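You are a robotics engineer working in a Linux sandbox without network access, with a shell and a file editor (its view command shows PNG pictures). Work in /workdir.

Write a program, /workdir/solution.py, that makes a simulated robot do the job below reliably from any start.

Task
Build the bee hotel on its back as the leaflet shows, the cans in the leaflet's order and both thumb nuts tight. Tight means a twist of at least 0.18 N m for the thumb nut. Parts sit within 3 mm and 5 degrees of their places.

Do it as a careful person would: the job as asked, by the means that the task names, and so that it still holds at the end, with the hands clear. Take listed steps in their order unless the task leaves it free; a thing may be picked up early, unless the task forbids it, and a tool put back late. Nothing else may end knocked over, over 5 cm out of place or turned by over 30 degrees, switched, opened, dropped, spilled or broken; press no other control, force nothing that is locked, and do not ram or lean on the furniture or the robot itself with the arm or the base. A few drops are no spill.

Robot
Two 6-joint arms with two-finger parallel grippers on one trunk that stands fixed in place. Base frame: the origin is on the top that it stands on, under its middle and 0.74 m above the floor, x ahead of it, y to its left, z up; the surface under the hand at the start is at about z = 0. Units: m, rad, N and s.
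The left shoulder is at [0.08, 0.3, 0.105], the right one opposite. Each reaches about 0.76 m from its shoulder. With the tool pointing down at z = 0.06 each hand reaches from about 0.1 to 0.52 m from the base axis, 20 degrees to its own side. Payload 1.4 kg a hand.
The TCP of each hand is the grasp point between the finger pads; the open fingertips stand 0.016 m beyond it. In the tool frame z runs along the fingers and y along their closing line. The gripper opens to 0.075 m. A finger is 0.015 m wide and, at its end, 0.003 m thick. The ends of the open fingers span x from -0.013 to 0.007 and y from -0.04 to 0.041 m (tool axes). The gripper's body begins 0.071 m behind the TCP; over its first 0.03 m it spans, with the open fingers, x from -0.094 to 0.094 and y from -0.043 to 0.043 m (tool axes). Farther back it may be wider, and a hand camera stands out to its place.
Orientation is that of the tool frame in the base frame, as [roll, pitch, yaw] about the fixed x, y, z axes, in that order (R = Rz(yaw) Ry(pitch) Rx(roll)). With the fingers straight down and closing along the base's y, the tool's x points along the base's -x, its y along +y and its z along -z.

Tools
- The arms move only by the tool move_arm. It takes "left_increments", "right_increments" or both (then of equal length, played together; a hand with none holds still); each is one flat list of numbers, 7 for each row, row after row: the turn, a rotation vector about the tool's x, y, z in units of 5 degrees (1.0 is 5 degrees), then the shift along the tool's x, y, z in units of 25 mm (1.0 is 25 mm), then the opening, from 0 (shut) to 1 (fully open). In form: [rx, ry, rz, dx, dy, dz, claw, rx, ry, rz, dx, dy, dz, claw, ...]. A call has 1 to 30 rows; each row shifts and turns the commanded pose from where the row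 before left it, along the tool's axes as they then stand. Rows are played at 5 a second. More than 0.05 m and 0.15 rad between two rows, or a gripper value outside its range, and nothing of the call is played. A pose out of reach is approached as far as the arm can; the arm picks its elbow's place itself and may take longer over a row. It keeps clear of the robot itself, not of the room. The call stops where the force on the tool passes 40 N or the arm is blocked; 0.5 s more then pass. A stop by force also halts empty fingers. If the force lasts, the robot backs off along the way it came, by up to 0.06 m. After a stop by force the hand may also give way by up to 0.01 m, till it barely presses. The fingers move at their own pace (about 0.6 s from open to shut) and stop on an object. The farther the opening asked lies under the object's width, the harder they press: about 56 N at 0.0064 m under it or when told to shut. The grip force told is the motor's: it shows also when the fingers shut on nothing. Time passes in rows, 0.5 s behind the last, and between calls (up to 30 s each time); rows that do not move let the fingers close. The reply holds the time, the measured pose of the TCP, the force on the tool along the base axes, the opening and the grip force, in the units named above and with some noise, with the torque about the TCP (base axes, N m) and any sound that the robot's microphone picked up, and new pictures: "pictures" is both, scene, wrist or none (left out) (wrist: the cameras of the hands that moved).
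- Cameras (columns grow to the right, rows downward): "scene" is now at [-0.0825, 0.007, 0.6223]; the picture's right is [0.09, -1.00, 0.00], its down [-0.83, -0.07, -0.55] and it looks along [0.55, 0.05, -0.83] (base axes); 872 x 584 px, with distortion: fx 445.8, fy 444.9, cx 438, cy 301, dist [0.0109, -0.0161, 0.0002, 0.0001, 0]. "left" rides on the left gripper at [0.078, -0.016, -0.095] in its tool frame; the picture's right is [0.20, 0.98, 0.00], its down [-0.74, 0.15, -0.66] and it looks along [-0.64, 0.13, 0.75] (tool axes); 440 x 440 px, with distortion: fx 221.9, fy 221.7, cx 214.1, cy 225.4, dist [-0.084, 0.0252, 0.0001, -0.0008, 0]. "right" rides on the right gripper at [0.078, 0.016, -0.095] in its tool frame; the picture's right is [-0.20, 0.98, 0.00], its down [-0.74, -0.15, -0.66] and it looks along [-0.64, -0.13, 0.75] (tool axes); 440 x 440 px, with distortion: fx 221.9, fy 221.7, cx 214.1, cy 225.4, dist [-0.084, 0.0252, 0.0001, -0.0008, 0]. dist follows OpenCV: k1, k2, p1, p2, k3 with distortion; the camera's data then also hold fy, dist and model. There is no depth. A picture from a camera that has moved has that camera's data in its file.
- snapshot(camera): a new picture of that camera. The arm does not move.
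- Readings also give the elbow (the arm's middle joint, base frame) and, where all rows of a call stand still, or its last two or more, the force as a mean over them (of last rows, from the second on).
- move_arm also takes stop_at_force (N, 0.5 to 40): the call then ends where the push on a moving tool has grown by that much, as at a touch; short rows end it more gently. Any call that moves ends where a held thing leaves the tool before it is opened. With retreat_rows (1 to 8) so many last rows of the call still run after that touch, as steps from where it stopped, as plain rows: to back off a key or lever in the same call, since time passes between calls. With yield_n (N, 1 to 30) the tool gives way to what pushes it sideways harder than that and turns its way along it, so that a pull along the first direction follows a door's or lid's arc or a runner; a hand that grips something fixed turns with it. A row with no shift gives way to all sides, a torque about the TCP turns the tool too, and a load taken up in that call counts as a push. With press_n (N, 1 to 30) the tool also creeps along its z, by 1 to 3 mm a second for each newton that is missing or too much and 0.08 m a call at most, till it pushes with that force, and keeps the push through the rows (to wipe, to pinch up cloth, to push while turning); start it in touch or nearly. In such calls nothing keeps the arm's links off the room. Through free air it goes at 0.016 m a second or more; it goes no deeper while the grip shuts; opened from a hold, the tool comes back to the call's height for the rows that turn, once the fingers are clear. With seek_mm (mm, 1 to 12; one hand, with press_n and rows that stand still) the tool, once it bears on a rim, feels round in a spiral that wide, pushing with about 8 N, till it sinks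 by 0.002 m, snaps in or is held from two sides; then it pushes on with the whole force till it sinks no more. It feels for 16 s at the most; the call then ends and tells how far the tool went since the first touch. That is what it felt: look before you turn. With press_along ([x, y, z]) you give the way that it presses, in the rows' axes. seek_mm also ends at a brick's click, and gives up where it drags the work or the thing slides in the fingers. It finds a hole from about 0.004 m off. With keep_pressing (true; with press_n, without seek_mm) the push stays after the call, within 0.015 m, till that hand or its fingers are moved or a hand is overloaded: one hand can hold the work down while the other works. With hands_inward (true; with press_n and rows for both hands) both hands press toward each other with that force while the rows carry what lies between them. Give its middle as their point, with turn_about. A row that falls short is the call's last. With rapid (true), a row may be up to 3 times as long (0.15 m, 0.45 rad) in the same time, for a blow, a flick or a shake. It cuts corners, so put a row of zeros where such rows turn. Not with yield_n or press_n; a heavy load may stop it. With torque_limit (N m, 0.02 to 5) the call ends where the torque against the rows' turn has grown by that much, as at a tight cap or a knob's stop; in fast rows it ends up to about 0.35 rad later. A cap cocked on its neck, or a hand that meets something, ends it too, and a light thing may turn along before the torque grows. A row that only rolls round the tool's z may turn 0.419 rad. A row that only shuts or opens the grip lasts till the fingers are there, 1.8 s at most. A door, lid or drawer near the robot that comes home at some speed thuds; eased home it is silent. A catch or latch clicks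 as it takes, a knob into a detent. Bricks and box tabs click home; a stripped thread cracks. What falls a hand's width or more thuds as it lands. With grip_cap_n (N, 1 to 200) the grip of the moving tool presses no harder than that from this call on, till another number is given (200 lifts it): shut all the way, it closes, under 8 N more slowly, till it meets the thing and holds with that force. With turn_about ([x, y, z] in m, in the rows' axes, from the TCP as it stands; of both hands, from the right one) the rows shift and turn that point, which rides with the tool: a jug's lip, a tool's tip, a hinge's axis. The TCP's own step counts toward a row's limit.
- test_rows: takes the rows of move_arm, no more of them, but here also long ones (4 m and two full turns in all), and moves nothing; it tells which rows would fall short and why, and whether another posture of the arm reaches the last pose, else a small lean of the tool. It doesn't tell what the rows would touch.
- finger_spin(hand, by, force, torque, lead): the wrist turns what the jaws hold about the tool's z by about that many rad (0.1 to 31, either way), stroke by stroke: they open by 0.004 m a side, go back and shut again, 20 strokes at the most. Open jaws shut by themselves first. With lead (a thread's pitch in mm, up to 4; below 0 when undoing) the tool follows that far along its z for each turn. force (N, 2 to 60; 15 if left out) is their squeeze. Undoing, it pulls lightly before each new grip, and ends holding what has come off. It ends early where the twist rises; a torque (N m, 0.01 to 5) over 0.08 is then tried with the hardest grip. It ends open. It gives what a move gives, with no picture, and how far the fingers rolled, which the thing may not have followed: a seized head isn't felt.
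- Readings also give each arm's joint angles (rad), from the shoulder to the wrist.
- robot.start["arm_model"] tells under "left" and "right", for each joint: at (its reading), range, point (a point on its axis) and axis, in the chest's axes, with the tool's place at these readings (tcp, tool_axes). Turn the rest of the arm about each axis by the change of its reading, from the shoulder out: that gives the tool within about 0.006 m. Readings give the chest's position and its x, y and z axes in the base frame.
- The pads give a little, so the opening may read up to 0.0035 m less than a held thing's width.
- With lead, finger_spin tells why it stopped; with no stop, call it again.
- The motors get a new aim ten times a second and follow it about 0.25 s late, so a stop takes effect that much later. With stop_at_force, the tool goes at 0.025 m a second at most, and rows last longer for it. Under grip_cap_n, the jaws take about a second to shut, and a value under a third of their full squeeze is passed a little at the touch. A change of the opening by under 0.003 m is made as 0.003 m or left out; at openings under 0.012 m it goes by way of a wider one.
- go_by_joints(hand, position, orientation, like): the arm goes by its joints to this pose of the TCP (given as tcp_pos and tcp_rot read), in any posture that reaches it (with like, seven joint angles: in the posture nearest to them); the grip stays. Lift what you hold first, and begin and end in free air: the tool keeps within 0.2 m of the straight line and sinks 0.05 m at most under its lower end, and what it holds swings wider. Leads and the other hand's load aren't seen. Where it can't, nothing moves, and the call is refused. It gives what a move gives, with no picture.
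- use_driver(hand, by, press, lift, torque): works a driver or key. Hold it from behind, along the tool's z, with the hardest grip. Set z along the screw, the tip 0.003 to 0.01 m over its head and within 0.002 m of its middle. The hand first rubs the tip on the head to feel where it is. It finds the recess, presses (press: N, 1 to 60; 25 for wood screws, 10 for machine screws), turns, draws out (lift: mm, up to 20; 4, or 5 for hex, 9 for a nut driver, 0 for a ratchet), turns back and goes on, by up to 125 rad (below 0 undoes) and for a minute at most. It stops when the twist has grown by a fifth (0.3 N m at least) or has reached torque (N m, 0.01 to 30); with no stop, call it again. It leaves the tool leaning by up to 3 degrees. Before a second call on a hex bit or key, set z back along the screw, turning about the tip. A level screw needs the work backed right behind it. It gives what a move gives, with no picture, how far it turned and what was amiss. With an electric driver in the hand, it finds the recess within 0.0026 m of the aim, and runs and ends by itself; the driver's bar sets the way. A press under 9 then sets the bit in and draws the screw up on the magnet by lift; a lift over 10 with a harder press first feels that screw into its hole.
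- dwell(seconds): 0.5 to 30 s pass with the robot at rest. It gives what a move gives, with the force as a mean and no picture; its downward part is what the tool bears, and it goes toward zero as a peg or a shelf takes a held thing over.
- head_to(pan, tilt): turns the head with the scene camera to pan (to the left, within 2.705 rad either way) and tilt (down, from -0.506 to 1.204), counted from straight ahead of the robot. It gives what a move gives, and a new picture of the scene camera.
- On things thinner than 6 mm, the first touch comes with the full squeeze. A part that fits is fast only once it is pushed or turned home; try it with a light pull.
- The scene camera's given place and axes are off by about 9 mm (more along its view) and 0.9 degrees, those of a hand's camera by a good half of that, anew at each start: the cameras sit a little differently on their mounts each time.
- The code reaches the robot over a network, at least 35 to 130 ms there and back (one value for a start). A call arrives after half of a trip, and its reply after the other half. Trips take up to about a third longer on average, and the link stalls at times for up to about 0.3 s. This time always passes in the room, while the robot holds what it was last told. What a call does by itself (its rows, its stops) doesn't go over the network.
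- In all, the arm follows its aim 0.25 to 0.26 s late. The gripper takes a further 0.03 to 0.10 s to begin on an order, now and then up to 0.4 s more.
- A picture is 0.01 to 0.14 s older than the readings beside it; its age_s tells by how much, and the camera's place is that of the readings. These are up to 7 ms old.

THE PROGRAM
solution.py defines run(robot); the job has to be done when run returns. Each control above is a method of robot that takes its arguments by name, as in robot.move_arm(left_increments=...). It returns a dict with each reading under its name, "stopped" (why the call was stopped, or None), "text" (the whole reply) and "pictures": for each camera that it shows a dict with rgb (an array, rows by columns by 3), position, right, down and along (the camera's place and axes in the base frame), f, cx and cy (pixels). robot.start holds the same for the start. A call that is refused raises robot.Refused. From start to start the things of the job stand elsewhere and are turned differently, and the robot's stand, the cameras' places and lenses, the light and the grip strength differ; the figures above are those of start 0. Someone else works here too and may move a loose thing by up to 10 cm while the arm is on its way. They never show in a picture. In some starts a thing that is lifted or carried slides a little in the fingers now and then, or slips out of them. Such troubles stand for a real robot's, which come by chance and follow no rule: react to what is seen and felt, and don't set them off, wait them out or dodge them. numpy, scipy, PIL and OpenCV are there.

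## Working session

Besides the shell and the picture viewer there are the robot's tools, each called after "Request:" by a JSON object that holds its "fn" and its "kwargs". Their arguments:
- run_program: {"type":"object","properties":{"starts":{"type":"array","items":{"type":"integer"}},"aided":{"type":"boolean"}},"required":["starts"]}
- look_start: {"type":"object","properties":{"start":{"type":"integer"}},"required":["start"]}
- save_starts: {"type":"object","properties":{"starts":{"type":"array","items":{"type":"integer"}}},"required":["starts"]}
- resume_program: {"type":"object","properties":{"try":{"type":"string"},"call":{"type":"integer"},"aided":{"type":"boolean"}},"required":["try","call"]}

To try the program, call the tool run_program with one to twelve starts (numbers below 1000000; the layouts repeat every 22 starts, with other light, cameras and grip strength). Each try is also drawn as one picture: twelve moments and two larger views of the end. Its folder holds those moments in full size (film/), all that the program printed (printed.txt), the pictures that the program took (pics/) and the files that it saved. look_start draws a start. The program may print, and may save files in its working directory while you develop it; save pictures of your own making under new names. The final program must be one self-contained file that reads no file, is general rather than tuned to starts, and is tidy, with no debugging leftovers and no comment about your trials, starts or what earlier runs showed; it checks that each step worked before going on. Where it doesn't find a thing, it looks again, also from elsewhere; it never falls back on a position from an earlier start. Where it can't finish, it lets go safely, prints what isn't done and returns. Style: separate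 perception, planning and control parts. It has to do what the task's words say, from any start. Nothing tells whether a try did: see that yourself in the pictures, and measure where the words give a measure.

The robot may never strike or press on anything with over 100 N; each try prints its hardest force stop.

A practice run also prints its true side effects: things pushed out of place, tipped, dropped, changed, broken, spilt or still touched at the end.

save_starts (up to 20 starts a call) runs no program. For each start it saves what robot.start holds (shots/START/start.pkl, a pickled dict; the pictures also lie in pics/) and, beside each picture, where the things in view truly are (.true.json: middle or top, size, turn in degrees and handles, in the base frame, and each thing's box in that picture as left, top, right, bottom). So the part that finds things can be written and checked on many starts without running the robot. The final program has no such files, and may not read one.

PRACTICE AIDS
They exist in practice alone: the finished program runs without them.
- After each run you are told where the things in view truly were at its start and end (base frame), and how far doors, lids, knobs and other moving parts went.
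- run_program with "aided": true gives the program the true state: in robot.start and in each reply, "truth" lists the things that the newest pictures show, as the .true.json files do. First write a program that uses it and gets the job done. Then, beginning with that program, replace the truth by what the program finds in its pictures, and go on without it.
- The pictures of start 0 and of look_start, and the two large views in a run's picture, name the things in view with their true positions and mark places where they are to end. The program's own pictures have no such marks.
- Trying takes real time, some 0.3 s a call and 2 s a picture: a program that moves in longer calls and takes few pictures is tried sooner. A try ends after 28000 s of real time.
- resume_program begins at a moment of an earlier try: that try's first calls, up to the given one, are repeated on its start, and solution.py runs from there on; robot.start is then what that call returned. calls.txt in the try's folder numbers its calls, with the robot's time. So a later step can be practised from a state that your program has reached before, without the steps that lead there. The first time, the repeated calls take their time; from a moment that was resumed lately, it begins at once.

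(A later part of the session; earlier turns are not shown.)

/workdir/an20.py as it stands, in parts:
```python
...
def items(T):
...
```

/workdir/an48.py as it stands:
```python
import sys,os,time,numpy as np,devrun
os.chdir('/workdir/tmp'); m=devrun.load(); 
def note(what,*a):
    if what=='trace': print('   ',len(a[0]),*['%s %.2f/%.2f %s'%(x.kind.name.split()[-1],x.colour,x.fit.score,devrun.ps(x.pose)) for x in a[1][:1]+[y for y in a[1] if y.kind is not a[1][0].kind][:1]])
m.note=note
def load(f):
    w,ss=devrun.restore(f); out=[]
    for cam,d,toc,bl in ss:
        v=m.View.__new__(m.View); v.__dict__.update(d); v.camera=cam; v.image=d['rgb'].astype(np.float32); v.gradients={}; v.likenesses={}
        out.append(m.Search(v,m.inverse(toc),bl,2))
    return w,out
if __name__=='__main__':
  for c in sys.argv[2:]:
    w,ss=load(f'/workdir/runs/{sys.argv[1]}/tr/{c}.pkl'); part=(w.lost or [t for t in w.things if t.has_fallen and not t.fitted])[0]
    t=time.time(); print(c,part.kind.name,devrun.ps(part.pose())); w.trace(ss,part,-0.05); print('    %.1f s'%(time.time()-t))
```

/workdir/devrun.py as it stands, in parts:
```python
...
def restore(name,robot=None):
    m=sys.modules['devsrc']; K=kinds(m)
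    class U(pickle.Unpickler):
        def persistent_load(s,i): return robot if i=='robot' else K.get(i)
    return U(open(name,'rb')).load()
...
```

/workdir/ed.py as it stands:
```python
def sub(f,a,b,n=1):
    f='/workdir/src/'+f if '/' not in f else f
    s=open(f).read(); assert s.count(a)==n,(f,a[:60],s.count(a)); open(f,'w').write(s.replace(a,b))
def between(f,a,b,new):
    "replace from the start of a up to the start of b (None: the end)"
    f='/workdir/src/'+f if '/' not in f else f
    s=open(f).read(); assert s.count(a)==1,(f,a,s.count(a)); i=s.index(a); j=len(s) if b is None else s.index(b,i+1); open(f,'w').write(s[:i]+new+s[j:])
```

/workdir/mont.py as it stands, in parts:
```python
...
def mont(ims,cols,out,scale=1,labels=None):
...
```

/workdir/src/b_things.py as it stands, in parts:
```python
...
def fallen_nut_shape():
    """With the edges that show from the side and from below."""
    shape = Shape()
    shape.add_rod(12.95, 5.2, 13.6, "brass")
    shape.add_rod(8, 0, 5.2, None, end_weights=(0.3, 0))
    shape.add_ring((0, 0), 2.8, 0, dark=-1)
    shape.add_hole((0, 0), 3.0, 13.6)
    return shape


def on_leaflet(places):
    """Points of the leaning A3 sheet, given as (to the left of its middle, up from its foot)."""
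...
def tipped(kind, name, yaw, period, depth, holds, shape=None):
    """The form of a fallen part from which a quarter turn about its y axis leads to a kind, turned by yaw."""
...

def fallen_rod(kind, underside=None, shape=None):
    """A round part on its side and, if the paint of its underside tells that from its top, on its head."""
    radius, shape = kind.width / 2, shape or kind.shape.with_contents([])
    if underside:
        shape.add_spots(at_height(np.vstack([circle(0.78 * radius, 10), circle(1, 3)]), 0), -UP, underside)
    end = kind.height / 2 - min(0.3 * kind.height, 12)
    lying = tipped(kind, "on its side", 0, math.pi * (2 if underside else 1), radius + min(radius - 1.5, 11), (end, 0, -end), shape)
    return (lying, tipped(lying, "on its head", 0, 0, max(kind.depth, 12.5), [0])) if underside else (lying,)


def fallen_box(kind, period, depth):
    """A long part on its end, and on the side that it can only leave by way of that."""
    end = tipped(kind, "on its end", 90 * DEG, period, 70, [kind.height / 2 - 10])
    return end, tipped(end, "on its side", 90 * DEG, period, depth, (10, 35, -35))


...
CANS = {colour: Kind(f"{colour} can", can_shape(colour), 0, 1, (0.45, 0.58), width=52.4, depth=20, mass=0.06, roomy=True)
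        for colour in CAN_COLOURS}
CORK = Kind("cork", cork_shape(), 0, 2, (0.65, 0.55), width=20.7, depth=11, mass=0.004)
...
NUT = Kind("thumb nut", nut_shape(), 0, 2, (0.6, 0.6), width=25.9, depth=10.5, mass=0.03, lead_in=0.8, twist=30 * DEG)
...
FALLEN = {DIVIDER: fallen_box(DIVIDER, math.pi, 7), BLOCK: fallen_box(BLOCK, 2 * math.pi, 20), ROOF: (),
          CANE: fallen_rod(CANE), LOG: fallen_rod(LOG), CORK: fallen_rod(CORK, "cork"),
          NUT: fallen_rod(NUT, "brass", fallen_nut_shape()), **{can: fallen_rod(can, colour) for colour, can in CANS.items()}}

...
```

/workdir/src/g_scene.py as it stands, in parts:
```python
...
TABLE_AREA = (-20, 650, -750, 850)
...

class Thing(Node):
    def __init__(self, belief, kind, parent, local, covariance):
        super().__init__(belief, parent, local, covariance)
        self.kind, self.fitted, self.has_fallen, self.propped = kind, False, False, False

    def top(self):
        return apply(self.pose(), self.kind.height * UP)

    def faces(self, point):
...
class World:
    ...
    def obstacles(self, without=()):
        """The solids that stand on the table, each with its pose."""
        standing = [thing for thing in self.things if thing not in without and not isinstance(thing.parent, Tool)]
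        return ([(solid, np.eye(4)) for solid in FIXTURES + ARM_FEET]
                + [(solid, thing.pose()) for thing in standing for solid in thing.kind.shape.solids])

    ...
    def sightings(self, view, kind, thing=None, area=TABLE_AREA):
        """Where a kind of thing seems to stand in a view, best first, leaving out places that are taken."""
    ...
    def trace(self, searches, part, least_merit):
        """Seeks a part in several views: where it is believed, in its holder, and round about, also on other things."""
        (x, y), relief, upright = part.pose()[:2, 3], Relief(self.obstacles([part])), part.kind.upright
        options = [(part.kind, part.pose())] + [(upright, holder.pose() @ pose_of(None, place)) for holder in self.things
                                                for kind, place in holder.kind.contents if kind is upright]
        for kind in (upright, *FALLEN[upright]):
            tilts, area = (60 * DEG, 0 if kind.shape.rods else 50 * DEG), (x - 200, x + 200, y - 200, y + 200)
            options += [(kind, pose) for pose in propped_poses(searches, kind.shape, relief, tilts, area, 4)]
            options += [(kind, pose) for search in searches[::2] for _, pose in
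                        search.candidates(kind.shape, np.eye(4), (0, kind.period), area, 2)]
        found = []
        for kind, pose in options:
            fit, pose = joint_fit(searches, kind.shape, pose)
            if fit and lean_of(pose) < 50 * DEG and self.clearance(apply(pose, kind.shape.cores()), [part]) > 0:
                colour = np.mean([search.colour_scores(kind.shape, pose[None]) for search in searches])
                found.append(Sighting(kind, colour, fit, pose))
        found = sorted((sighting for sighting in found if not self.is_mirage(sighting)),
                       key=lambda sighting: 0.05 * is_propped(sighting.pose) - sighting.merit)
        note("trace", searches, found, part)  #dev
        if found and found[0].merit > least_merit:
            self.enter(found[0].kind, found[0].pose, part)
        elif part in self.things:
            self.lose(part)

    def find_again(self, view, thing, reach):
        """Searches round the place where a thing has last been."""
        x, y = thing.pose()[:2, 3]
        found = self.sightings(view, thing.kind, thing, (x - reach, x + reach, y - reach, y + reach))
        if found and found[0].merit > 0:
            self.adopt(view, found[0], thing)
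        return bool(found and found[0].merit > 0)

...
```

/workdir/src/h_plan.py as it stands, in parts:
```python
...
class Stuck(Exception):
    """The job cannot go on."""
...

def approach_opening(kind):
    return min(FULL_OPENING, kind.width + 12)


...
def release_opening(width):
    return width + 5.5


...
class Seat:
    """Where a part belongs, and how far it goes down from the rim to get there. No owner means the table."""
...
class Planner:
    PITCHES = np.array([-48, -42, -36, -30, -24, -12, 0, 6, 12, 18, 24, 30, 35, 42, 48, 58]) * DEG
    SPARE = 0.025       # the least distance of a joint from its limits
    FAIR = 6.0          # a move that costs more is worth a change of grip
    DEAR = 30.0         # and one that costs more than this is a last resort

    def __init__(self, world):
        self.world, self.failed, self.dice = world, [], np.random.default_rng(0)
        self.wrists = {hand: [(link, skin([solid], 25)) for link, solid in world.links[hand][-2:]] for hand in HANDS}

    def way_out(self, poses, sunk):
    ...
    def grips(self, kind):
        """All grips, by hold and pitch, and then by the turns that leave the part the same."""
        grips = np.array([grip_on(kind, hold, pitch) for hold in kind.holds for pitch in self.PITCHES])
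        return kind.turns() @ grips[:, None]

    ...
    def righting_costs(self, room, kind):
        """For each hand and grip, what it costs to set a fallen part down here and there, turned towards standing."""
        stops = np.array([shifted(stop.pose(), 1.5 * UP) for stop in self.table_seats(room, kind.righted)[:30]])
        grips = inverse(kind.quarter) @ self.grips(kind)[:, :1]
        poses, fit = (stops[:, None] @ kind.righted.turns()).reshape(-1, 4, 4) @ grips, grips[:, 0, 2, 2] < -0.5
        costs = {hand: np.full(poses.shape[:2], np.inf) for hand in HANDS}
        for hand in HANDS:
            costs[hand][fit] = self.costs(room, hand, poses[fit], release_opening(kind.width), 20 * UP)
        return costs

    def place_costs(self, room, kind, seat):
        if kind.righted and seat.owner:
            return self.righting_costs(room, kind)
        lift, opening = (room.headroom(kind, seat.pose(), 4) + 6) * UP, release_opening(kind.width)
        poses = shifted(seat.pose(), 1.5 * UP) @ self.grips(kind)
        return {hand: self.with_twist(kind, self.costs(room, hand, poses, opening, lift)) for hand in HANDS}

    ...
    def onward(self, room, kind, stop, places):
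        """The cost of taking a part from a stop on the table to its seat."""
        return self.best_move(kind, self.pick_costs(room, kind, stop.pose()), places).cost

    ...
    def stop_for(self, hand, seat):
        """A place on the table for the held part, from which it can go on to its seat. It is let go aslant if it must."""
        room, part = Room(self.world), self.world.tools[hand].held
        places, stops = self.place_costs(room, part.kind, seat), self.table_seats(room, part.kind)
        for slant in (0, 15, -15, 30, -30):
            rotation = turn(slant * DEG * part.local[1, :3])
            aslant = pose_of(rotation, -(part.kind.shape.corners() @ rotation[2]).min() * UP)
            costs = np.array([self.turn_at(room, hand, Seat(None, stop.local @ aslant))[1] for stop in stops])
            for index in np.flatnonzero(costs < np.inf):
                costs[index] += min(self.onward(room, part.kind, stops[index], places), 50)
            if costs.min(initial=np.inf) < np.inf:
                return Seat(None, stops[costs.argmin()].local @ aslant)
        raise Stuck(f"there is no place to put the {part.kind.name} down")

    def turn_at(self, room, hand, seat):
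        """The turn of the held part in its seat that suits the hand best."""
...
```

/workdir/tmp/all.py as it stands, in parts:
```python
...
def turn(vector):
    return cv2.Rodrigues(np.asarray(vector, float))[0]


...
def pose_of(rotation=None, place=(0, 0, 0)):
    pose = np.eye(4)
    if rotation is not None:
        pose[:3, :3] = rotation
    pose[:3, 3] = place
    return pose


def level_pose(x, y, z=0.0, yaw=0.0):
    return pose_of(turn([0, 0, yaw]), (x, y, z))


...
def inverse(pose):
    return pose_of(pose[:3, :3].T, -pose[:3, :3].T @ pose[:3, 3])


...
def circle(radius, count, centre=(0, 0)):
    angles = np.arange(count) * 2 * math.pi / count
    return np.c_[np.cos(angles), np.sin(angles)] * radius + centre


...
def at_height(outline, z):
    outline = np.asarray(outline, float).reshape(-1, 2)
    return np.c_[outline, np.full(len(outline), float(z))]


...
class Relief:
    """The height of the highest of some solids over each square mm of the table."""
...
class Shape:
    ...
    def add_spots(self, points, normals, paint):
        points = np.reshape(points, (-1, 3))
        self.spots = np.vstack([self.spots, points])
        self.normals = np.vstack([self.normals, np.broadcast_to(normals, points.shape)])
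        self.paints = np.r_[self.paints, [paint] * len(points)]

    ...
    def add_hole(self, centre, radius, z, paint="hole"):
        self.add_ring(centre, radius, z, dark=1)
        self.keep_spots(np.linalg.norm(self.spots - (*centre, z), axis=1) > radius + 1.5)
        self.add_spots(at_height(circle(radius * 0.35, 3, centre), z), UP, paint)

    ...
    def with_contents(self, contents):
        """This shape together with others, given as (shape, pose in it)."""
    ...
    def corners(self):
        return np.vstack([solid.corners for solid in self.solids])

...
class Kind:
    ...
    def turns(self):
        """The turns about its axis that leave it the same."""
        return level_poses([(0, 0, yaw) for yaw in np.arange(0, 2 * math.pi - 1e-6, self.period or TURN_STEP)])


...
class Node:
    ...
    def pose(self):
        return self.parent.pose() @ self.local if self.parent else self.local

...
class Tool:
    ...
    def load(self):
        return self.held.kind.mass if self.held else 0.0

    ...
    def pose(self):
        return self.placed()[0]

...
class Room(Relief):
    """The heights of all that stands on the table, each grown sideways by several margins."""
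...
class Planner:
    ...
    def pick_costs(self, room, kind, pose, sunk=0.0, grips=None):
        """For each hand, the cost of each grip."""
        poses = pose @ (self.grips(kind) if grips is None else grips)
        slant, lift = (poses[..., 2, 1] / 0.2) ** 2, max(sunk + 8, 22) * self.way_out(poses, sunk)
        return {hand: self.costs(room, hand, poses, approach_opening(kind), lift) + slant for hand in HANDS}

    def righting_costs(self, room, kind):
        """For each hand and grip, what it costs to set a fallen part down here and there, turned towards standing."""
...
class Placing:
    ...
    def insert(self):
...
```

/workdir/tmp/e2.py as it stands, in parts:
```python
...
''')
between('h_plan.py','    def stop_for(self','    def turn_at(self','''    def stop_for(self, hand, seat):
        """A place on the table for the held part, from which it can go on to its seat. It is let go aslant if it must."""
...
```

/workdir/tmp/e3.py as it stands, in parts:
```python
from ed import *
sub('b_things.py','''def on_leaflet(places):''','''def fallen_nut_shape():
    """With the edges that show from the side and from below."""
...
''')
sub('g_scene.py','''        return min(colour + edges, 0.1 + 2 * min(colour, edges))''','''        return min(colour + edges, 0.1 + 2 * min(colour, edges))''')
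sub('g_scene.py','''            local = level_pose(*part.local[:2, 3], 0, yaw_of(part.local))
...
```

```bash
cd /workdir && cat > tmp/e4.py <<'E'
from ed import *
sub('b_things.py','''    shape.add_hole((0, 0), 3.0, 13.6)
    return shape
''','''    shape.add_hole((0, 0), 3.0, 13.6)
    shape.add_spots(np.vstack([at_height(circle(6, 5), 0), at_height(circle(10, 5), 5.2)]), -UP, "brass")
    shape.add_spots(at_height(circle(1, 3), 0), -UP, "hole")
    return shape
''')
between('b_things.py','def fallen_rod(','def fallen_box(','''def with_underside(kind, paint):
    shape = kind.shape.with_contents([])
    shape.add_spots(at_height(np.vstack([circle(0.39 * kind.width, 10), circle(1, 3)]), 0), -UP, paint)
    return shape


def fallen_rod(kind, shape=None):
    """A round part on its side and, given a shape that tells its ends apart, on its head."""
    radius, end = kind.width / 2, kind.height / 2 - min(0.3 * kind.height, 12)
    lying = tipped(kind, "on its side", 0, math.pi * (2 if shape else 1), radius + min(radius - 1.5, 11), (end, 0, -end), shape)
    return (lying, tipped(lying, "on its head", 0, 0, max(kind.depth, 12.5), [0])) if shape else (lying,)


''')
sub('b_things.py','''CORK: fallen_rod(CORK, "cork"),
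          NUT: fallen_rod(NUT, "brass", fallen_nut_shape()), **{can: fallen_rod(can, colour) for colour, can in CANS.items()}}''','''CORK: fallen_rod(CORK, with_underside(CORK, "cork")),
          NUT: fallen_rod(NUT, fallen_nut_shape()),
          **{can: fallen_rod(can, with_underside(can, colour)) for colour, can in CANS.items()}}''')
E
PYTHONPATH=. python3 tmp/e4.py; (python3 an48.py 048_start16 1289 1351 1423 1653; python3 an48.py 048_start8 822 1099) > tmp/o1.txt 2>&1 & sleep 3; (python3 an48.py 048_start3 1704; python3 an48.py 048_start5 1055; python3 an48.py 047_start10 63;  python3 an48.py 047_start1 58 88; python3 an48.py 047_start0 52 108) > tmp/o2.txt 2>&1; wait; cat tmp/o1.txt tmp/o2.txt | grep -v ' s$'
```

```text
1289 thumb nut on its head (515.7 -41.6 0.0 y0.0 l0.0)
    5 head 0.87/0.76 (515.4 -41.5 1.2 y4.8 l0.1) nut 0.84/0.61 (512.8 -41.7 -0.8 y-160.0 l14.8)
1351 thumb nut (158.3 -131.1 -0.1 y0.0 l0.0)
    5 head 0.87/0.73 (158.8 -131.4 0.8 y-150.4 l0.8) nut 0.86/0.62 (158.4 -131.2 -1.2 y-87.5 l0.1)
1423 thumb nut (120.0 -124.7 -0.1 y0.0 l0.0)
    5 head 0.87/0.76 (120.4 -124.7 1.2 y-87.2 l1.3) nut 0.84/0.65 (120.4 -124.8 -1.4 y-0.0 l0.2)
1653 thumb nut (174.8 -143.6 -0.1 y0.0 l0.0)
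    5 head 0.90/0.75 (175.5 -143.8 0.9 y-152.6 l1.2) nut 0.87/0.67 (174.1 -141.9 -0.7 y112.8 l12.3)
822 thumb nut (226.8 180.3 -0.1 y-0.0 l0.0)
    5 head 0.81/0.68 (227.9 181.0 0.8 y138.8 l0.6) nut 0.78/0.62 (225.0 180.6 -0.7 y-9.1 l14.4)
1099 thumb nut (155.1 133.0 -0.0 y-0.0 l0.0)
    5 head 0.81/0.70 (155.8 133.4 0.8 y-0.1 l0.0) nut 0.74/0.57 (155.0 132.9 -0.1 y-0.0 l0.1)
1704 thumb nut (154.5 13.8 0.1 y0.0 l0.0)
    5 nut 0.84/0.76 (154.6 13.9 -0.1 y-0.0 l0.2) head 0.86/0.54 (154.5 13.6 3.5 y-160.2 l4.5)
1055 thumb nut (479.6 -180.4 0.1 y-0.0 l0.0)
    5 nut 0.82/0.76 (479.7 -180.4 -0.2 y0.0 l0.3) head 0.84/0.54 (480.4 -180.7 3.5 y0.0 l0.2)
63 divider (348.1 5.8 151.7 y-179.6 l9.4)
    5 side 0.70/0.72 (357.9 32.0 51.7 y84.8 l5.8) divider 0.48/0.30 (382.9 66.8 47.4 y-7.6 l22.1)
58 divider on its side (511.4 134.9 0.0 y97.5 l0.0)
    5 side 0.73/0.59 (455.6 123.2 50.9 y-103.5 l24.3) end 0.26/0.36 (306.9 209.3 -1.0 y105.9 l0.8)
88 divider (491.2 128.0 -0.0 y0.8 l0.0)
    5 side 0.51/0.43 (472.9 110.5 48.0 y-110.9 l43.2) divider 0.60/0.33 (493.5 136.8 1.2 y169.7 l0.6)
52 divider on its side (45.2 645.5 -0.0 y-0.0 l0.0)
    1 divider 0.53/0.56 (-116.8 466.5 -0.2 y-0.0 l0.3) side 0.83/0.49 (159.7 625.9 17.2 y8.3 l45.2)
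108 divider (287.3 300.9 -0.0 y-2.0 l0.0)
    5 side 0.62/0.39 (458.8 368.7 2.8 y92.8 l0.8) divider 0.61/0.38 (434.1 361.9 0.7 y0.5 l0.5)
```

```bash
cd /workdir && cat > tmp/e5.py <<'E'
from ed import *
sub('g_scene.py','''        for kind in (upright, *FALLEN[upright]):
            tilts, area = (60 * DEG, 0 if kind.shape.rods else 50 * DEG), (x - 200, x + 200, y - 200, y + 200)
''','''        area = area_round(part, 200)
        for kind in (upright, *FALLEN[upright]):
            tilts = (60 * DEG, 0 if kind.shape.rods else 50 * DEG)
''')
sub('g_scene.py','''        (x, y), relief, upright = part.pose()[:2, 3], Relief(self.obstacles([part])), part.kind.upright
''','''        relief, upright = Relief(self.obstacles([part])), part.kind.upright
''')
sub('g_scene.py','''        x, y = thing.pose()[:2, 3]
        found = self.sightings(view, thing.kind, thing, (x - reach, x + reach, y - reach, y + reach))
''','''        found = self.sightings(view, thing.kind, thing, area_round(thing, reach))
''')
sub('g_scene.py','''class Thing(Node):''','''def area_round(thing, reach):
    """The part of the table that lies within reach of a thing: the least and the greatest x, then y."""
    limits = np.reshape(TABLE_AREA, (2, 2))
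    return np.clip(thing.pose()[:2, 3:] + (-reach, reach), limits[:, :1], limits[:, 1:]).ravel()


class Thing(Node):''')
E
PYTHONPATH=. python3 tmp/e5.py; python3 an48.py 047_start0 52; cat mkres.py; python3 mkres.py 048_start8 822 "for s in job.steps[-1][1]: s.tight=False"; cat solution.py; sed -n '855,862p' runs/048_start8/calls.txt | cut -c1-120
```

```text
52 divider on its side (45.2 645.5 -0.0 y-0.0 l0.0)
    1 divider 0.52/0.63 (80.9 630.7 6.8 y-90.0 l44.4) side 0.83/0.48 (158.7 654.0 15.3 y24.5 l43.0)
    3.2 s
"python3 mkres.py RUN CALL [python code run before build]: writes a solution.py that resumes a checkpoint"
import sys
open('/workdir/solution.py','w').write('''import sys; sys.path.insert(0,'/workdir')
import devrun, traceback, numpy as np
def run(robot):
    m=devrun.load(); L=devrun.L
    try:
        job=devrun.resume(robot,%r,%s); w=job.world; job.__dict__.setdefault('least_merit',-0.05); job.planner.failed=[]
        %s
        try: job.build()
        except m.Stuck as e: print('stuck',L.calls,e)
        job.withdraw(); print(job.left_to_do())
    except Exception: print(traceback.format_exc(-3,False)[-700:])
    devrun.finish()
'''%(sys.argv[1],sys.argv[2],sys.argv[3] if len(sys.argv)>3 else 'pass'))
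import sys; sys.path.insert(0,'/workdir')
import devrun, traceback, numpy as np
def run(robot):
    m=devrun.load(); L=devrun.L
    try:
        job=devrun.resume(robot,'048_start8',822); w=job.world; job.__dict__.setdefault('least_merit',-0.05); job.planner.failed=[]
        for s in job.steps[-1][1]: s.tight=False
        try: job.build()
        except m.Stuck as e: print('stuck',L.calls,e)
        job.withdraw(); print(job.left_to_do())
    except Exception: print(traceback.format_exc(-3,False)[-700:])
    devrun.finish()
855 1130.0 s move_arm
856 1130.1 s snapshot
857 1130.3 s snapshot
858 1131.6 s go_by_joints
859 1132.3 s go_by_joints
860 1133.1 s go_by_joints
861 1133.9 s go_by_joints
862 1134.7 s go_by_joints
```

```bash
cd /workdir && grep -E "^(82[0-4]) " runs/048_start8/calls.txt; grep -E "^ 82[12] " runs/048_start8/log.txt | tail -3 | cut -c1-100; ls runs/048_start8/cp | sort -n | tr '\n' ' ' | cut -c1-400
```

```text
820 1082.8 s move_arm
821 1084.5 s move_arm
822 1084.6 s snapshot
823 1095.8 s move_arm
824 1102.6 s move_arm
 821 1084.5      mv r d [-130.14  -26.61   33.97    4.29    2.17   34.02] err [ 0.16  0.23 -0.35  0.
 822 1084.5   trace 5 nut 0.78/0.62 (225.0 180.6 -0.7 y-9.1 l14.4) nut 0.79/0.61 (225.5 180.7 -0.8 y
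 822 1084.5 plan thumb nut left 5.37 direct
23.pkl 51.pkl 66.pkl 132.pkl 148.pkl 172.pkl 196.pkl 229.pkl 255.pkl 282.pkl 310.pkl 336.pkl 362.pkl 388.pkl 415.pkl 442.pkl 477.pkl 508.pkl 542.pkl 570.pkl 598.pkl 613.pkl 655.pkl 690.pkl 705.pkl 758.pkl 785.pkl 801.pkl 911.pkl 920.pkl 929.pkl 938.pkl 1013.pkl 1022.pkl 1032.pkl 1041.pkl 1050.pkl 1059.pkl 1075.pkl 1103.pkl 1128.pkl 1139.pkl 1163.pkl 1172.pkl 1183.pkl 1193.pkl 1202.pkl 1225.pkl 123
```

```bash
cd /workdir && python3 mkres.py 048_start8 801 "for s in job.steps[-1][1]: s.tight=False"
```

```text
(no output)
```

Request:
{"fn": "resume_program", "kwargs": {"try": "048_start8", "call": 801}}

```text
start 8: the program ran to its end; ended at 3774 s after 728 calls; force stops 0; side effects: none; picture: runs/049_start8/film.png
truly, at the start (base frame, m): bee hotel frame middle [0.357, 0.326, 0.039], turned 86.0 degrees; divider board middle [0.425, 0.588, 0.031], turned -92.0 degrees; divider board middle [0.477, 0.586, 0.031], turned -92.0 degrees; cane block middle [0.331, 0.542, 0.031], turned 111.0 degrees; bamboo cane middle [0.255, 0.146, 0.042], turned -90.0 degrees; bamboo cane middle [0.297, 0.146, 0.042], turned -90.0 degrees; bamboo cane middle [0.255, 0.102, 0.042], turned -90.0 degrees; bamboo cane middle [0.297, 0.102, 0.042], turned -90.0 degrees; bamboo cane middle [0.255, 0.058, 0.042], turned -90.0 degrees; bamboo cane middle [0.297, 0.058, 0.042], turned -90.0 degrees; bamboo cane middle [0.255, 0.014, 0.042], turned -90.0 degrees; bamboo cane middle [0.297, 0.014, 0.042], turned -90.0 degrees; nesting can middle [0.336, 0.728, 0.036], turned 27.0 degrees; nesting can middle [0.124, 0.702, 0.036], turned -18.0 degrees; nesting can middle [0.078, 0.49, 0.036], turned 113.0 degrees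; drilled log middle [0.371, 0.106, 0.027], turned -106.0 degrees
truly, at the end (base frame, m): bee hotel frame middle [0.357, 0.326, 0.039], turned 86.0 degrees; divider board middle [0.345, 0.326, 0.033], turned -94.0 degrees; cane block middle [0.378, 0.325, 0.041], turned 86.0 degrees; bamboo cane middle [0.365, 0.346, 0.068], turned -49.0 degrees; bamboo cane middle [0.368, 0.389, 0.068], turned -64.0 degrees; bamboo cane middle [0.394, 0.387, 0.068], turned -34.0 degrees; bamboo cane middle [0.359, 0.263, 0.068], turned -49.0 degrees; bamboo cane middle [0.386, 0.261, 0.068], turned -34.0 degrees; bamboo cane middle [0.393, 0.345, 0.068], turned -34.0 degrees; bamboo cane middle [0.362, 0.305, 0.068], turned -34.0 degrees; bamboo cane middle [0.389, 0.303, 0.068], turned -34.0 degrees; nesting can middle [0.441, 0.264, 0.046], turned -29.0 degrees; nesting can middle [0.443, 0.32, 0.046], turned -36.0 degrees; nesting can middle [0.446, 0.375, 0.046], turned 65.0 degrees; drilled log middle [0.312, 0.329, 0.053], turned -39.0 degrees; drilled cork middle [0.319, 0.275, 0.049], turned -30.0 degrees
Trying again: the thumb nut on its head had to be drawn out first.
Trying again: the thumb nut on its head had to be drawn out first.
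Trying again: the thumb nut on its head had to be drawn out first.
Trying again: the thumb nut on its head had to be drawn out first.
Trying again: the thumb nut on its head had to be drawn out first.
Trying again: the thumb nut on its head had to be drawn out first.
Trying again: the thumb nut on its head had to be drawn out first.
Trying again: the thumb nut on its head had to be drawn out first.
Trying again: the thumb nut on its head had to be drawn out first.
Trying again: the thumb nut on its head had to be drawn out first.
Trying again: the thumb nut on its head had to be drawn out first.
Trying again: the thumb nut on its head had to be drawn out first.
Trying again: the thumb nut on its head had to be drawn out first.
Trying again: the thumb nut on its head had to be drawn out first.
Trying again: the thumb nut on its head had to be drawn out first.
Trying again: the thumb nut on its head had to be drawn out first.
Trying again: the thumb nut on its head had to be drawn out first.
Trying again: the thumb nut on its head had to be drawn out first.
Trying again: the thumb nut on its head had to be drawn out first.
Trying again: the thumb nut on its head had to be drawn out first.
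Trying again: the thumb nut on its head had to be drawn out first.
Trying again: the thumb nut on its head had to be drawn out first.
Trying again: the thumb nut on its head had to be drawn out first.
Trying again: the thumb nut on its head had to be drawn out first.
Trying again: the thumb nut on its head had to be drawn out first.
Trying again: the thumb nut on its head had to be drawn out first.
Trying again: the thumb nut on its head had to be drawn out first.
Trying again: the thumb nut on its head had to be drawn out first.
Trying again: the thumb nut on its head had to be drawn out first.
Trying again: the thumb nut on its head had to be drawn out first.
stuck 1529 the work does not get on
['1 x thumb nut to place', '2 x thumb nut to tighten']
calls 1529 clock 3774.2 real 3140 cpu 1117
```

```bash
cd /workdir && ls runs/049_start8/cp | sort -n | head -8 | tr '\n' ' '; python3 lg.py 049_start8 801 900 -s | cut -c1-900; cat > an51.py <<'E'
import sys,os,numpy as np,devrun
os.chdir('/workdir/tmp'); m=devrun.load(); m.note=lambda *a:None
job=devrun.restore('/workdir/runs/%s/cp/%s.pkl'%tuple(sys.argv[1:3])); w=job.world; P=job.planner
part=[t for t in w.things if t.kind.righted][0]; print(part.kind.name,devrun.ps(part.pose()))
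room=m.Room(w); print('pitch',np.degrees(P.PITCHES))
for kind in (part.kind,part.kind.righted):
    if not kind.righted: continue
    for pose in (part.pose(),m.level_pose(250,-100),m.level_pose(350,-250)):
        r2=m.Room(w,[part]); 
        pk=P.pick_costs(r2,kind,pose); print(kind.name,pose[:2,3])
        for h in m.HANDS: print('  pick',h,pk[h].min(1).reshape(-1,len(P.PITCHES)).min(0).round(0))
    pl=P.righting_costs(room,kind)
    for h in m.HANDS: print('  place',h,pl[h].min(1).reshape(-1,len(P.PITCHES)).round(0))
E
python3 an51.py 049_start8 $(ls runs/049_start8/cp | sort -n | sed -n 2p | cut -d. -f1)
```

```text
801.pkl 848.pkl 871.pkl 893.pkl 915.pkl 938.pkl 963.pkl 987.pkl adopt thumb nut (226.6 180.1 0.0 y-0.0 l0.0) merit 0.29 trace 5 head 0.83/0.66 (227.8 181.0 0.8 y0.0 l0.1) head 0.83/0.66 (227.8 181.0 0.8 y0.0 l0.0) head 0.83/0.66 (227.8 181.0 0.8 y0.0 l0.1) trace 5 head 0.80/0.64 (240.7 215.3 0.7 y13.5 l0.0) head 0.79/0.64 (240.7 215.3 0.7 y0.0 l0.1) head 0.79/0.64 (240.7 215.3 0.7 y-0.0 l0.0) SETBACK the thumb nut on its head had to be drawn out first trace 5 head 0.80/0.70 (205.8 206.4 1.3 y-14.3 l1.3) head 0.82/0.70 (205.8 206.4 1.2 y30.7 l1.2) head 0.81/0.69 (205.8 206.5 1.2 y-146.2 l0.3) SETBACK the thumb nut on its head had to be drawn out first trace 5 head 0.77/0.67 (179.2 211.8 1.1 y-0.0 l0.1) head 0.77/0.67 (179.1 211.8 1.2 y-0.0 l0.1) head 0.77/0.67 (179.1 211.8 1.2 y-0.0 l0.1) SETBACK the thumb nut on its head had to be drawn out first
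thumb nut on its head (240.7 215.3 0.0 y13.5 l0.0)
pitch [-48. -42. -36. -30. -24. -12.   0.   6.  12.  18.  24.  30.  35.  42.  48.  58.]
thumb nut on its head [240.68 215.35]
  pick left [inf inf  8.  6.  2.  1.  8. inf  8.  2.  1.  1.  2.  6.  8. inf]
  pick right [inf inf inf inf 11. inf inf inf inf inf  2.  2.  2.  6.  8. inf]
thumb nut on its head [ 250. -100.]
  pick left [inf inf  2.  1.  0.  0.  0.  0.  0.  0.  0.  0.  0.  0.  8. inf]
  pick right [inf inf  2.  1.  0.  0.  0.  0.  0.  0.  0.  0.  0.  0.  8. inf]
thumb nut on its head [ 350. -250.]
  pick left [inf inf inf inf inf inf inf inf inf inf inf inf inf  0.  8. inf]
  pick right [inf inf  2.  1.  0.  0.  0.  0.  0.  0.  0.  0.  0.  0.  8. inf]
  place left [[ 0.  2. inf inf inf inf inf inf inf inf inf inf inf inf inf inf]
 [inf inf inf inf inf inf inf inf inf inf inf inf inf inf inf  2.]]
  place right [[ 0.  2. inf inf inf inf inf inf inf inf inf inf inf inf inf inf]
 [inf inf inf inf inf inf inf inf inf inf inf inf inf inf inf  0.]]
thumb nut on its side [240.68 215.35]
  pick left [inf inf inf 10.  5. inf inf inf inf  6.  1.  1.  1.  2. inf inf]
  pick right [inf inf inf 16.  7. inf inf inf inf inf inf inf  4. 15. inf inf]
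thumb nut on its side [ 250. -100.]
  pick left [inf inf  2.  1.  0.  1.  0.  0.  0.  0.  0.  0.  0.  0.  6. inf]
  pick right [inf inf  3.  1.  0.  0.  0.  0.  0.  0.  0.  0.  0.  0.  6. inf]
thumb nut on its side [ 350. -250.]
  pick left [inf inf inf inf inf inf inf inf inf inf inf inf inf inf inf inf]
  pick right [inf inf inf inf inf  0.  0.  0.  0.  0.  0.  0.  0.  0.  6. inf]
  place left [[ 0.  8. inf inf inf inf inf inf inf inf inf inf inf inf inf inf]
 [inf inf inf inf inf inf inf inf inf inf inf inf inf inf inf  1.]
 [inf inf inf inf inf inf inf inf inf inf inf inf inf inf inf inf]
 [inf inf inf inf inf inf inf inf inf inf inf inf inf inf inf inf]
 [inf inf inf inf inf inf inf inf inf inf inf inf inf inf inf inf]
 [inf inf inf inf inf inf inf inf inf inf inf inf inf inf inf inf]]
  place right [[ 0.  8. inf inf inf inf inf inf inf inf inf inf inf inf inf inf]
 [inf inf inf inf inf inf inf inf inf inf inf inf inf inf inf  1.]
 [inf inf inf inf inf inf inf inf inf inf inf inf inf inf inf inf]
 [inf inf inf inf inf inf inf inf inf inf inf inf inf inf inf inf]
 [inf inf inf inf inf inf inf inf inf inf inf inf inf inf inf inf]
 [inf inf inf inf inf inf inf inf inf inf inf inf inf inf inf inf]]
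```

```bash
cd /workdir && cat > tmp/e6.py <<'E'
from ed import *
sub('h_plan.py','''def approach_opening(kind):''','''def aslant(kind, axis, degrees):
    """The pose of a part that touches the table, tilted about one of its own axes."""
    rotation = turn(degrees * DEG * axis)
    return pose_of(rotation, -(kind.shape.corners() @ rotation[2]).min() * UP)


def approach_opening(kind):''')
between('h_plan.py','''        grips = inverse(kind.quarter) @ self.grips(kind)[:, :1]''','''    def place_costs(''','''        stops, grips = (stops[:, None] @ kind.righted.turns()).reshape(-1, 4, 4), inverse(kind.quarter) @ self.grips(kind)[:, :1]
        costs, fit = {hand: np.full((len(grips), len(stops)), np.inf) for hand in HANDS}, grips[:, 0, 2, 2] < -0.5
        for hand, slant in itertools.product(HANDS, self.SLANTS[:3]):
            poses = stops @ aslant(kind.righted, kind.quarter[1, :3], slant) @ grips[fit]
            costs[hand][fit] = np.minimum(costs[hand][fit], abs(slant) + self.costs(room, hand, poses, release_opening(kind.width), 20 * UP))
        return costs

''')
sub('h_plan.py','''    SPARE = 0.025 ''','''    SLANTS = (0, 9, -9, 18, -18, 30, -30)   # degrees by which a part may be let go aslant on the table
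    SPARE = 0.025 ''')
between('h_plan.py','''        for slant in (0, 15, -15, 30, -30):''','''        raise Stuck(f"there is no place''','''        for slant in self.SLANTS:
            tilt = aslant(part.kind, part.local[1, :3], slant)
            costs = np.array([self.turn_at(room, hand, Seat(None, stop.local @ tilt))[1] for stop in stops])
            for index in np.flatnonzero(costs < np.inf):
                costs[index] += min(self.onward(room, part.kind, stops[index], places), 50)
            if costs.min(initial=np.inf) < np.inf:
                return Seat(None, stops[costs.argmin()].local @ tilt)
''')
E
PYTHONPATH=. python3 tmp/e6.py; python3 an51.py 049_start8 848 | grep -A3 "place" | cut -c1-120
```

```text
  place left [[ 0.  2. 10. inf inf inf inf inf inf inf inf inf inf inf inf inf]
 [inf inf inf inf inf inf inf inf inf inf inf inf inf 15. 12.  2.]]
  place right [[ 0.  2. 10. inf inf inf inf inf inf inf inf inf inf inf inf inf]
 [inf inf inf inf inf inf inf inf inf inf inf inf inf 11.  9.  0.]]
thumb nut on its side [240.68 215.35]
  pick left [inf inf inf 10.  5. inf inf inf inf  6.  1.  1.  1.  2. inf inf]
--
  place left [[ 0.  8. 10. inf inf inf inf inf inf inf inf inf inf inf inf inf]
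 [inf inf inf inf inf inf inf inf inf inf inf inf inf 17. 10.  1.]
 [inf inf inf inf inf inf inf inf inf inf inf inf inf inf inf inf]
 [inf inf inf inf inf inf inf inf inf inf inf inf inf inf 10.  9.]
--
  place right [[ 0.  8. 10. inf inf inf inf inf inf inf inf inf inf inf inf inf]
 [inf inf inf inf inf inf inf inf inf inf inf inf inf 17. 10.  1.]
 [inf inf inf inf inf inf inf inf inf inf inf inf inf inf inf inf]
 [inf inf inf inf inf inf inf inf inf inf inf inf inf inf 10.  9.]
```

Request:
{"fn": "resume_program", "kwargs": {"try": "048_start8", "call": 801}}

```text
start 8: the program ran to its end; ended at 2580 s after 911 calls; force stops 0; side effects: none; picture: runs/050_start8/film.png
truly, at the start (base frame, m): bee hotel frame middle [0.357, 0.326, 0.039], turned 86.0 degrees; divider board middle [0.425, 0.588, 0.031], turned -92.0 degrees; divider board middle [0.477, 0.586, 0.031], turned -92.0 degrees; cane block middle [0.331, 0.542, 0.031], turned 111.0 degrees; bamboo cane middle [0.255, 0.146, 0.042], turned -90.0 degrees; bamboo cane middle [0.297, 0.146, 0.042], turned -90.0 degrees; bamboo cane middle [0.255, 0.102, 0.042], turned -90.0 degrees; bamboo cane middle [0.297, 0.102, 0.042], turned -90.0 degrees; bamboo cane middle [0.255, 0.058, 0.042], turned -90.0 degrees; bamboo cane middle [0.297, 0.058, 0.042], turned -90.0 degrees; bamboo cane middle [0.255, 0.014, 0.042], turned -90.0 degrees; bamboo cane middle [0.297, 0.014, 0.042], turned -90.0 degrees; nesting can middle [0.336, 0.728, 0.036], turned 27.0 degrees; nesting can middle [0.124, 0.702, 0.036], turned -18.0 degrees; nesting can middle [0.078, 0.49, 0.036], turned 113.0 degrees; drilled log middle [0.371, 0.106, 0.027], turned -106.0 degrees
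truly, at the end (base frame, m): bee hotel frame middle [0.357, 0.326, 0.039], turned 86.0 degrees; divider board middle [0.345, 0.326, 0.033], turned -94.0 degrees; cane block middle [0.378, 0.325, 0.041], turned 86.0 degrees; bamboo cane middle [0.365, 0.346, 0.068], turned -49.0 degrees; bamboo cane middle [0.368, 0.389, 0.068], turned -64.0 degrees; bamboo cane middle [0.394, 0.386, 0.068], turned -34.0 degrees; bamboo cane middle [0.359, 0.263, 0.068], turned -49.0 degrees; bamboo cane middle [0.386, 0.261, 0.068], turned -34.0 degrees; bamboo cane middle [0.393, 0.345, 0.068], turned -34.0 degrees; bamboo cane middle [0.362, 0.305, 0.068], turned -34.0 degrees; bamboo cane middle [0.389, 0.303, 0.068], turned -34.0 degrees; nesting can middle [0.441, 0.264, 0.046], turned -29.0 degrees; nesting can middle [0.443, 0.32, 0.046], turned -36.0 degrees; nesting can middle [0.446, 0.375, 0.046], turned 65.0 degrees; drilled log middle [0.312, 0.329, 0.053], turned -39.0 degrees; drilled cork middle [0.319, 0.275, 0.049], turned -30.0 degrees
Trying again: the thumb nut on its side has moved.
Trying again: a thumb nut is not to be found.
Trying again: the thumb nut on its side has moved.
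Trying again: a thumb nut is not to be found.
Trying again: the thumb nut on its side has moved.
Trying again: a thumb nut is not to be found.
stuck 1709 the work does not get on
['1 x thumb nut to place', '2 x thumb nut to tighten']
calls 1712 clock 2579.5 real 1762 cpu 429
```

```bash
cd /workdir; python3 lg.py 050_start8 801 1200 -s | cut -c1-420; python3 lg.py 050_start8 838 870 "see .*nut" | cut -c1-160 | head -60
```

```text
adopt thumb nut (226.7 180.2 0.0 y-0.0 l0.0) merit 0.30 trace 5 head 0.83/0.67 (227.8 180.9 0.9 y61.8 l0.3) head 0.83/0.66 (228.0 181.0 0.6 y0.0 l0.0) head 0.83/0.66 (228.0 181.0 0.6 y0.0 l0.0) 
822 thumb nut on its head left 19.85 relay D0.7 T 
844 thumb nut on its head left 14.76 D-0.1 T[0.0 -9.0 -0.3 1.8 -2.0 -0.8] 
869 thumb nut on its side right 14.83 SETBACK the thumb nut on its side has moved trace 5 nut 0.74/0.45 (230.4 -120.6 4.2 y-35.6 l37.0) nut 0.72/0.43 (230.0 -120.0 5.0 y132.1 l42.3) nut 0.64/0.37 (235.8 -124.8 3.0 y-0.1 l0.0) SETBACK a thumb nut is not to be found trace 5 side 0.89/0.56 (232.1 -123.1 -2.1 y-29.1 l0.1) side 0.89/0.56 (232.1 -123.1 -2.1 y-29.1 l0.1) side 0.89/0.56 (232.1 -123.1 -2.1 y-29.3 l0.1) 
986 thumb nut on its side left 20.04 relay D-0.5 T 
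1010 thumb nut on its side left 19.92 relay D0.1 T 
1032 thumb nut on its side left 19.97 relay D0.3 T[0.0 0.0 -0.1 0.9 3.5 0.0] 
1054 thumb nut on its side left 14.80 SETBACK the thumb nut on its side has moved trace 5 head 0.73/0.31 (196.7 115.9 3.2 y0.0 l0.1) nut 0.65/0.29 (191.2 117.7 -1.0 y0.0 l0.0) nut 0.65/0.29 (191.2 117.6 -0.6 y0.0 l0.1) adopt thumb nut on its side (632.7 -672.6 0.0 y44.6 l0.0) merit -0.05 trace 3 side 0.45/0.37 (595.1 -632.4 4.0 y-54.0 l31.2) nut 0.44/0.38 (606.0 -643.0 8.1 y139.5 l48.5) side 0.37/0.34 (604.2 -638.6 -
1123 thumb nut on its side right 20.66 relay D0.5 T 
1145 thumb nut on its side right 20.87 relay SETBACK the thumb nut on its side has moved trace 5 nut 0.58/0.31 (171.4 -183.9 2.5 y0.0 l0.1) nut 0.58/0.31 (171.4 -183.9 2.7 y-0.0 l0.1) nut 0.59/0.31 (171.8 -184.1 1.8 y-0.0 l0.1)

838 settle 0.34 0.18 
839 down 0.68 0.68 
843 see left thumb nut on its head 0.70 s0 n75 [0.01 0.00 -0.00 | 0.3 0.3 0.2] 
843 placed [True] [-0. -0. -0.04 0.37 -0.12 0.05] 
844 plan thumb nut on its head left 14.76 direct 
847 see left thumb nut on its head 0.68 s10 n73 [0.06 0.00 -0.04 | -0.1 1.3 0.4] 
847 pick thumb nut on its head left [True] (169.6 140.7 0.1 y60.0 l0.0) pitch 36.00 
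848 settle 1.23 0.01 
849 see left thumb nut on its head 0.74 s1 n73 [0.00 -0.01 -0.02 | 0.2 0.2 -0.0] 
849 pick thumb nut on its head left [True] (169.6 140.8 0.1 y59.9 l0.0) pitch 36.00 
851 settle 0.58 0.14 
852 call move_arm {'left_increments': 2, 'grip_cap_n': 200} {} [-0.2, -0.8, 1.1] [-0.04, 0.0, 0.01] 0.0243 
852 width 24.30 
854 see left thumb nut on its head 0.67 s0 n56 [0.23 -0.41 -0.01 | 0.2 0.1 0.3] 
854 held [True] (-5.2 -2.9 18.1 y30.1 l144.4) 
854 place thumb nut on its side (230.0 -120.0 1.0 y-30.0 l9.0) clear 0.00 
856 see left thumb nut on its side 0.59 s0 n54 [0.01 0.09 0.00 | -0.2 0.1 0.1] 
857 settle 1.97 -1.77 
858 settle 0.25 -0.65 
859 see left thumb nut on its side 0.61 s1 n55 [-0.01 0.11 -0.02 | -0.1 -0.1 -0.2] 
860 settle 0.65 0.75 
861 settle 0.14 -1.56 
864 down -0.19 -0.07 
868 see left thumb nut on its side 0.62 s0 n75 [0.02 -0.00 -0.43 | 1.7 -2.0 -0.1] 
868 placed [True] [ 0.02 -9. -0.33 1.82 -2.01 -0.77] 
869 plan thumb nut on its side right 14.83 direct
```

```bash
cd /workdir && python3 lg.py 050_start8 869 873 "see .*nut" | cut -c1-160;  python3 lg.py 050_start8 1054 1058 "see .*nut" | cut -c1-160; python3 lg.py 050_start8 1145 1149 "see .*nut" | cut -c1-160; ls runs/050_start8/ov | awk -F_ '($1>=856 && $1<=895)||($1>=1052&&$1<=1058)||($1>=1145&&$1<=1149)' | tr '\n' ' '
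```

```text
869 plan thumb nut on its side right 14.83 direct

1054 plan thumb nut on its side left 14.80 direct 
1057 see left thumb nut on its side 0.40 s0 n56 [-0.00 0.01 0.14 | 0.5 0.3 0.0] 
1057 see left thumb nut on its side 0.40 s0 n56 [-0.01 0.03 0.33 | 0.4 0.3 0.2] loose 1 
1057 see left thumb nut on its side 0.40 s0 n56 [-0.03 0.05 0.53 | 0.4 0.3 0.2] loose 3 
1057 pick thumb nut on its side left [False] (193.0 116.9 0.0 y-120.2 l0.0) pitch 36.00 
1057 SETBACK the thumb nut on its side has moved

1145 plan thumb nut on its side right 20.87 relay 
1148 see right thumb nut on its side 0.45 s2 n64 [-0.02 0.01 0.06 | -0.0 -0.6 0.1] 
1148 see right thumb nut on its side 0.46 s0 n64 [-0.05 -0.07 0.19 | -0.3 -0.7 0.3] loose 1 
1148 see right thumb nut on its side 0.46 s0 n64 [-0.04 -0.08 0.23 | -0.3 -0.7 0.3] loose 3 
1148 pick thumb nut on its side right [False] (168.9 -179.8 0.0 y-59.8 l0.0) pitch 24.00 
1148 SETBACK the thumb nut on its side has moved
1053_left.jpg 1054_scene.jpg 1057_left.jpg 1145_scene.jpg 1148_right.jpg 856_left.jpg 859_left.jpg 868_left.jpg 869_scene.jpg 874_right.jpg 876_scene.jpg 879_scene.jpg 881_scene.jpg 883_scene.jpg 886_left.jpg 888_left.jpg 893_right.jpg 
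```

```bash
cd /workdir && python3 lg.py 050_start8 874 875 "see .*nut" | cut -c1-160; cat > tmp/ovcrop.py <<'E'
import sys,cv2,numpy as np
sys.path.insert(0,'/workdir'); from mont import mont
ims=[];labs=[]
for f in sys.argv[1:]:
    im=cv2.imread(f); t=np.log(im.astype(float)+6); m=((t[...,1]-t[...,0]>0.45)&(t[...,2]-t[...,1]>0.07)&(t[...,2]-t[...,1]<0.35)).astype(np.float32)
    b=cv2.GaussianBlur(m,(0,0),20); yy,xx=np.mgrid[:im.shape[0],:im.shape[1]]; b*=np.exp(-((xx-440)**2+(yy-440)**2)/300**2)
    y,x=np.unravel_index(b.argmax(),b.shape); x=np.clip(x,70,810); y=np.clip(y,70,810)
    ims.append(im[y-70:y+70,x-70:x+70]); labs.append(f.split('/')[-1][:-4])
mont(ims,3,'/workdir/tmp/a.png',2.8,labs)
E
P=runs/050_start8/ov; python3 tmp/ovcrop.py $P/859_left.jpg $P/868_left.jpg $P/874_right.jpg $P/1053_left.jpg $P/1057_left.jpg $P/1148_right.jpg
```

```text
874 see right thumb nut on its side 0.44 s2 n54 [0.02 -0.01 0.23 | -0.3 0.7 -0.3] 
874 see right thumb nut on its side 0.42 s0 n64 [0.07 -0.08 0.17 | 2.0 0.8 -0.1] loose 1 
874 see right thumb nut on its side 0.41 s0 n63 [-0.02 0.04 0.16 | 1.9 0.8 0.2] loose 3 
874 pick thumb nut on its side right [False] (230.4 -122.6 -0.0 y-30.3 l0.0) pitch 36.00 
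874 SETBACK the thumb nut on its side has moved
```

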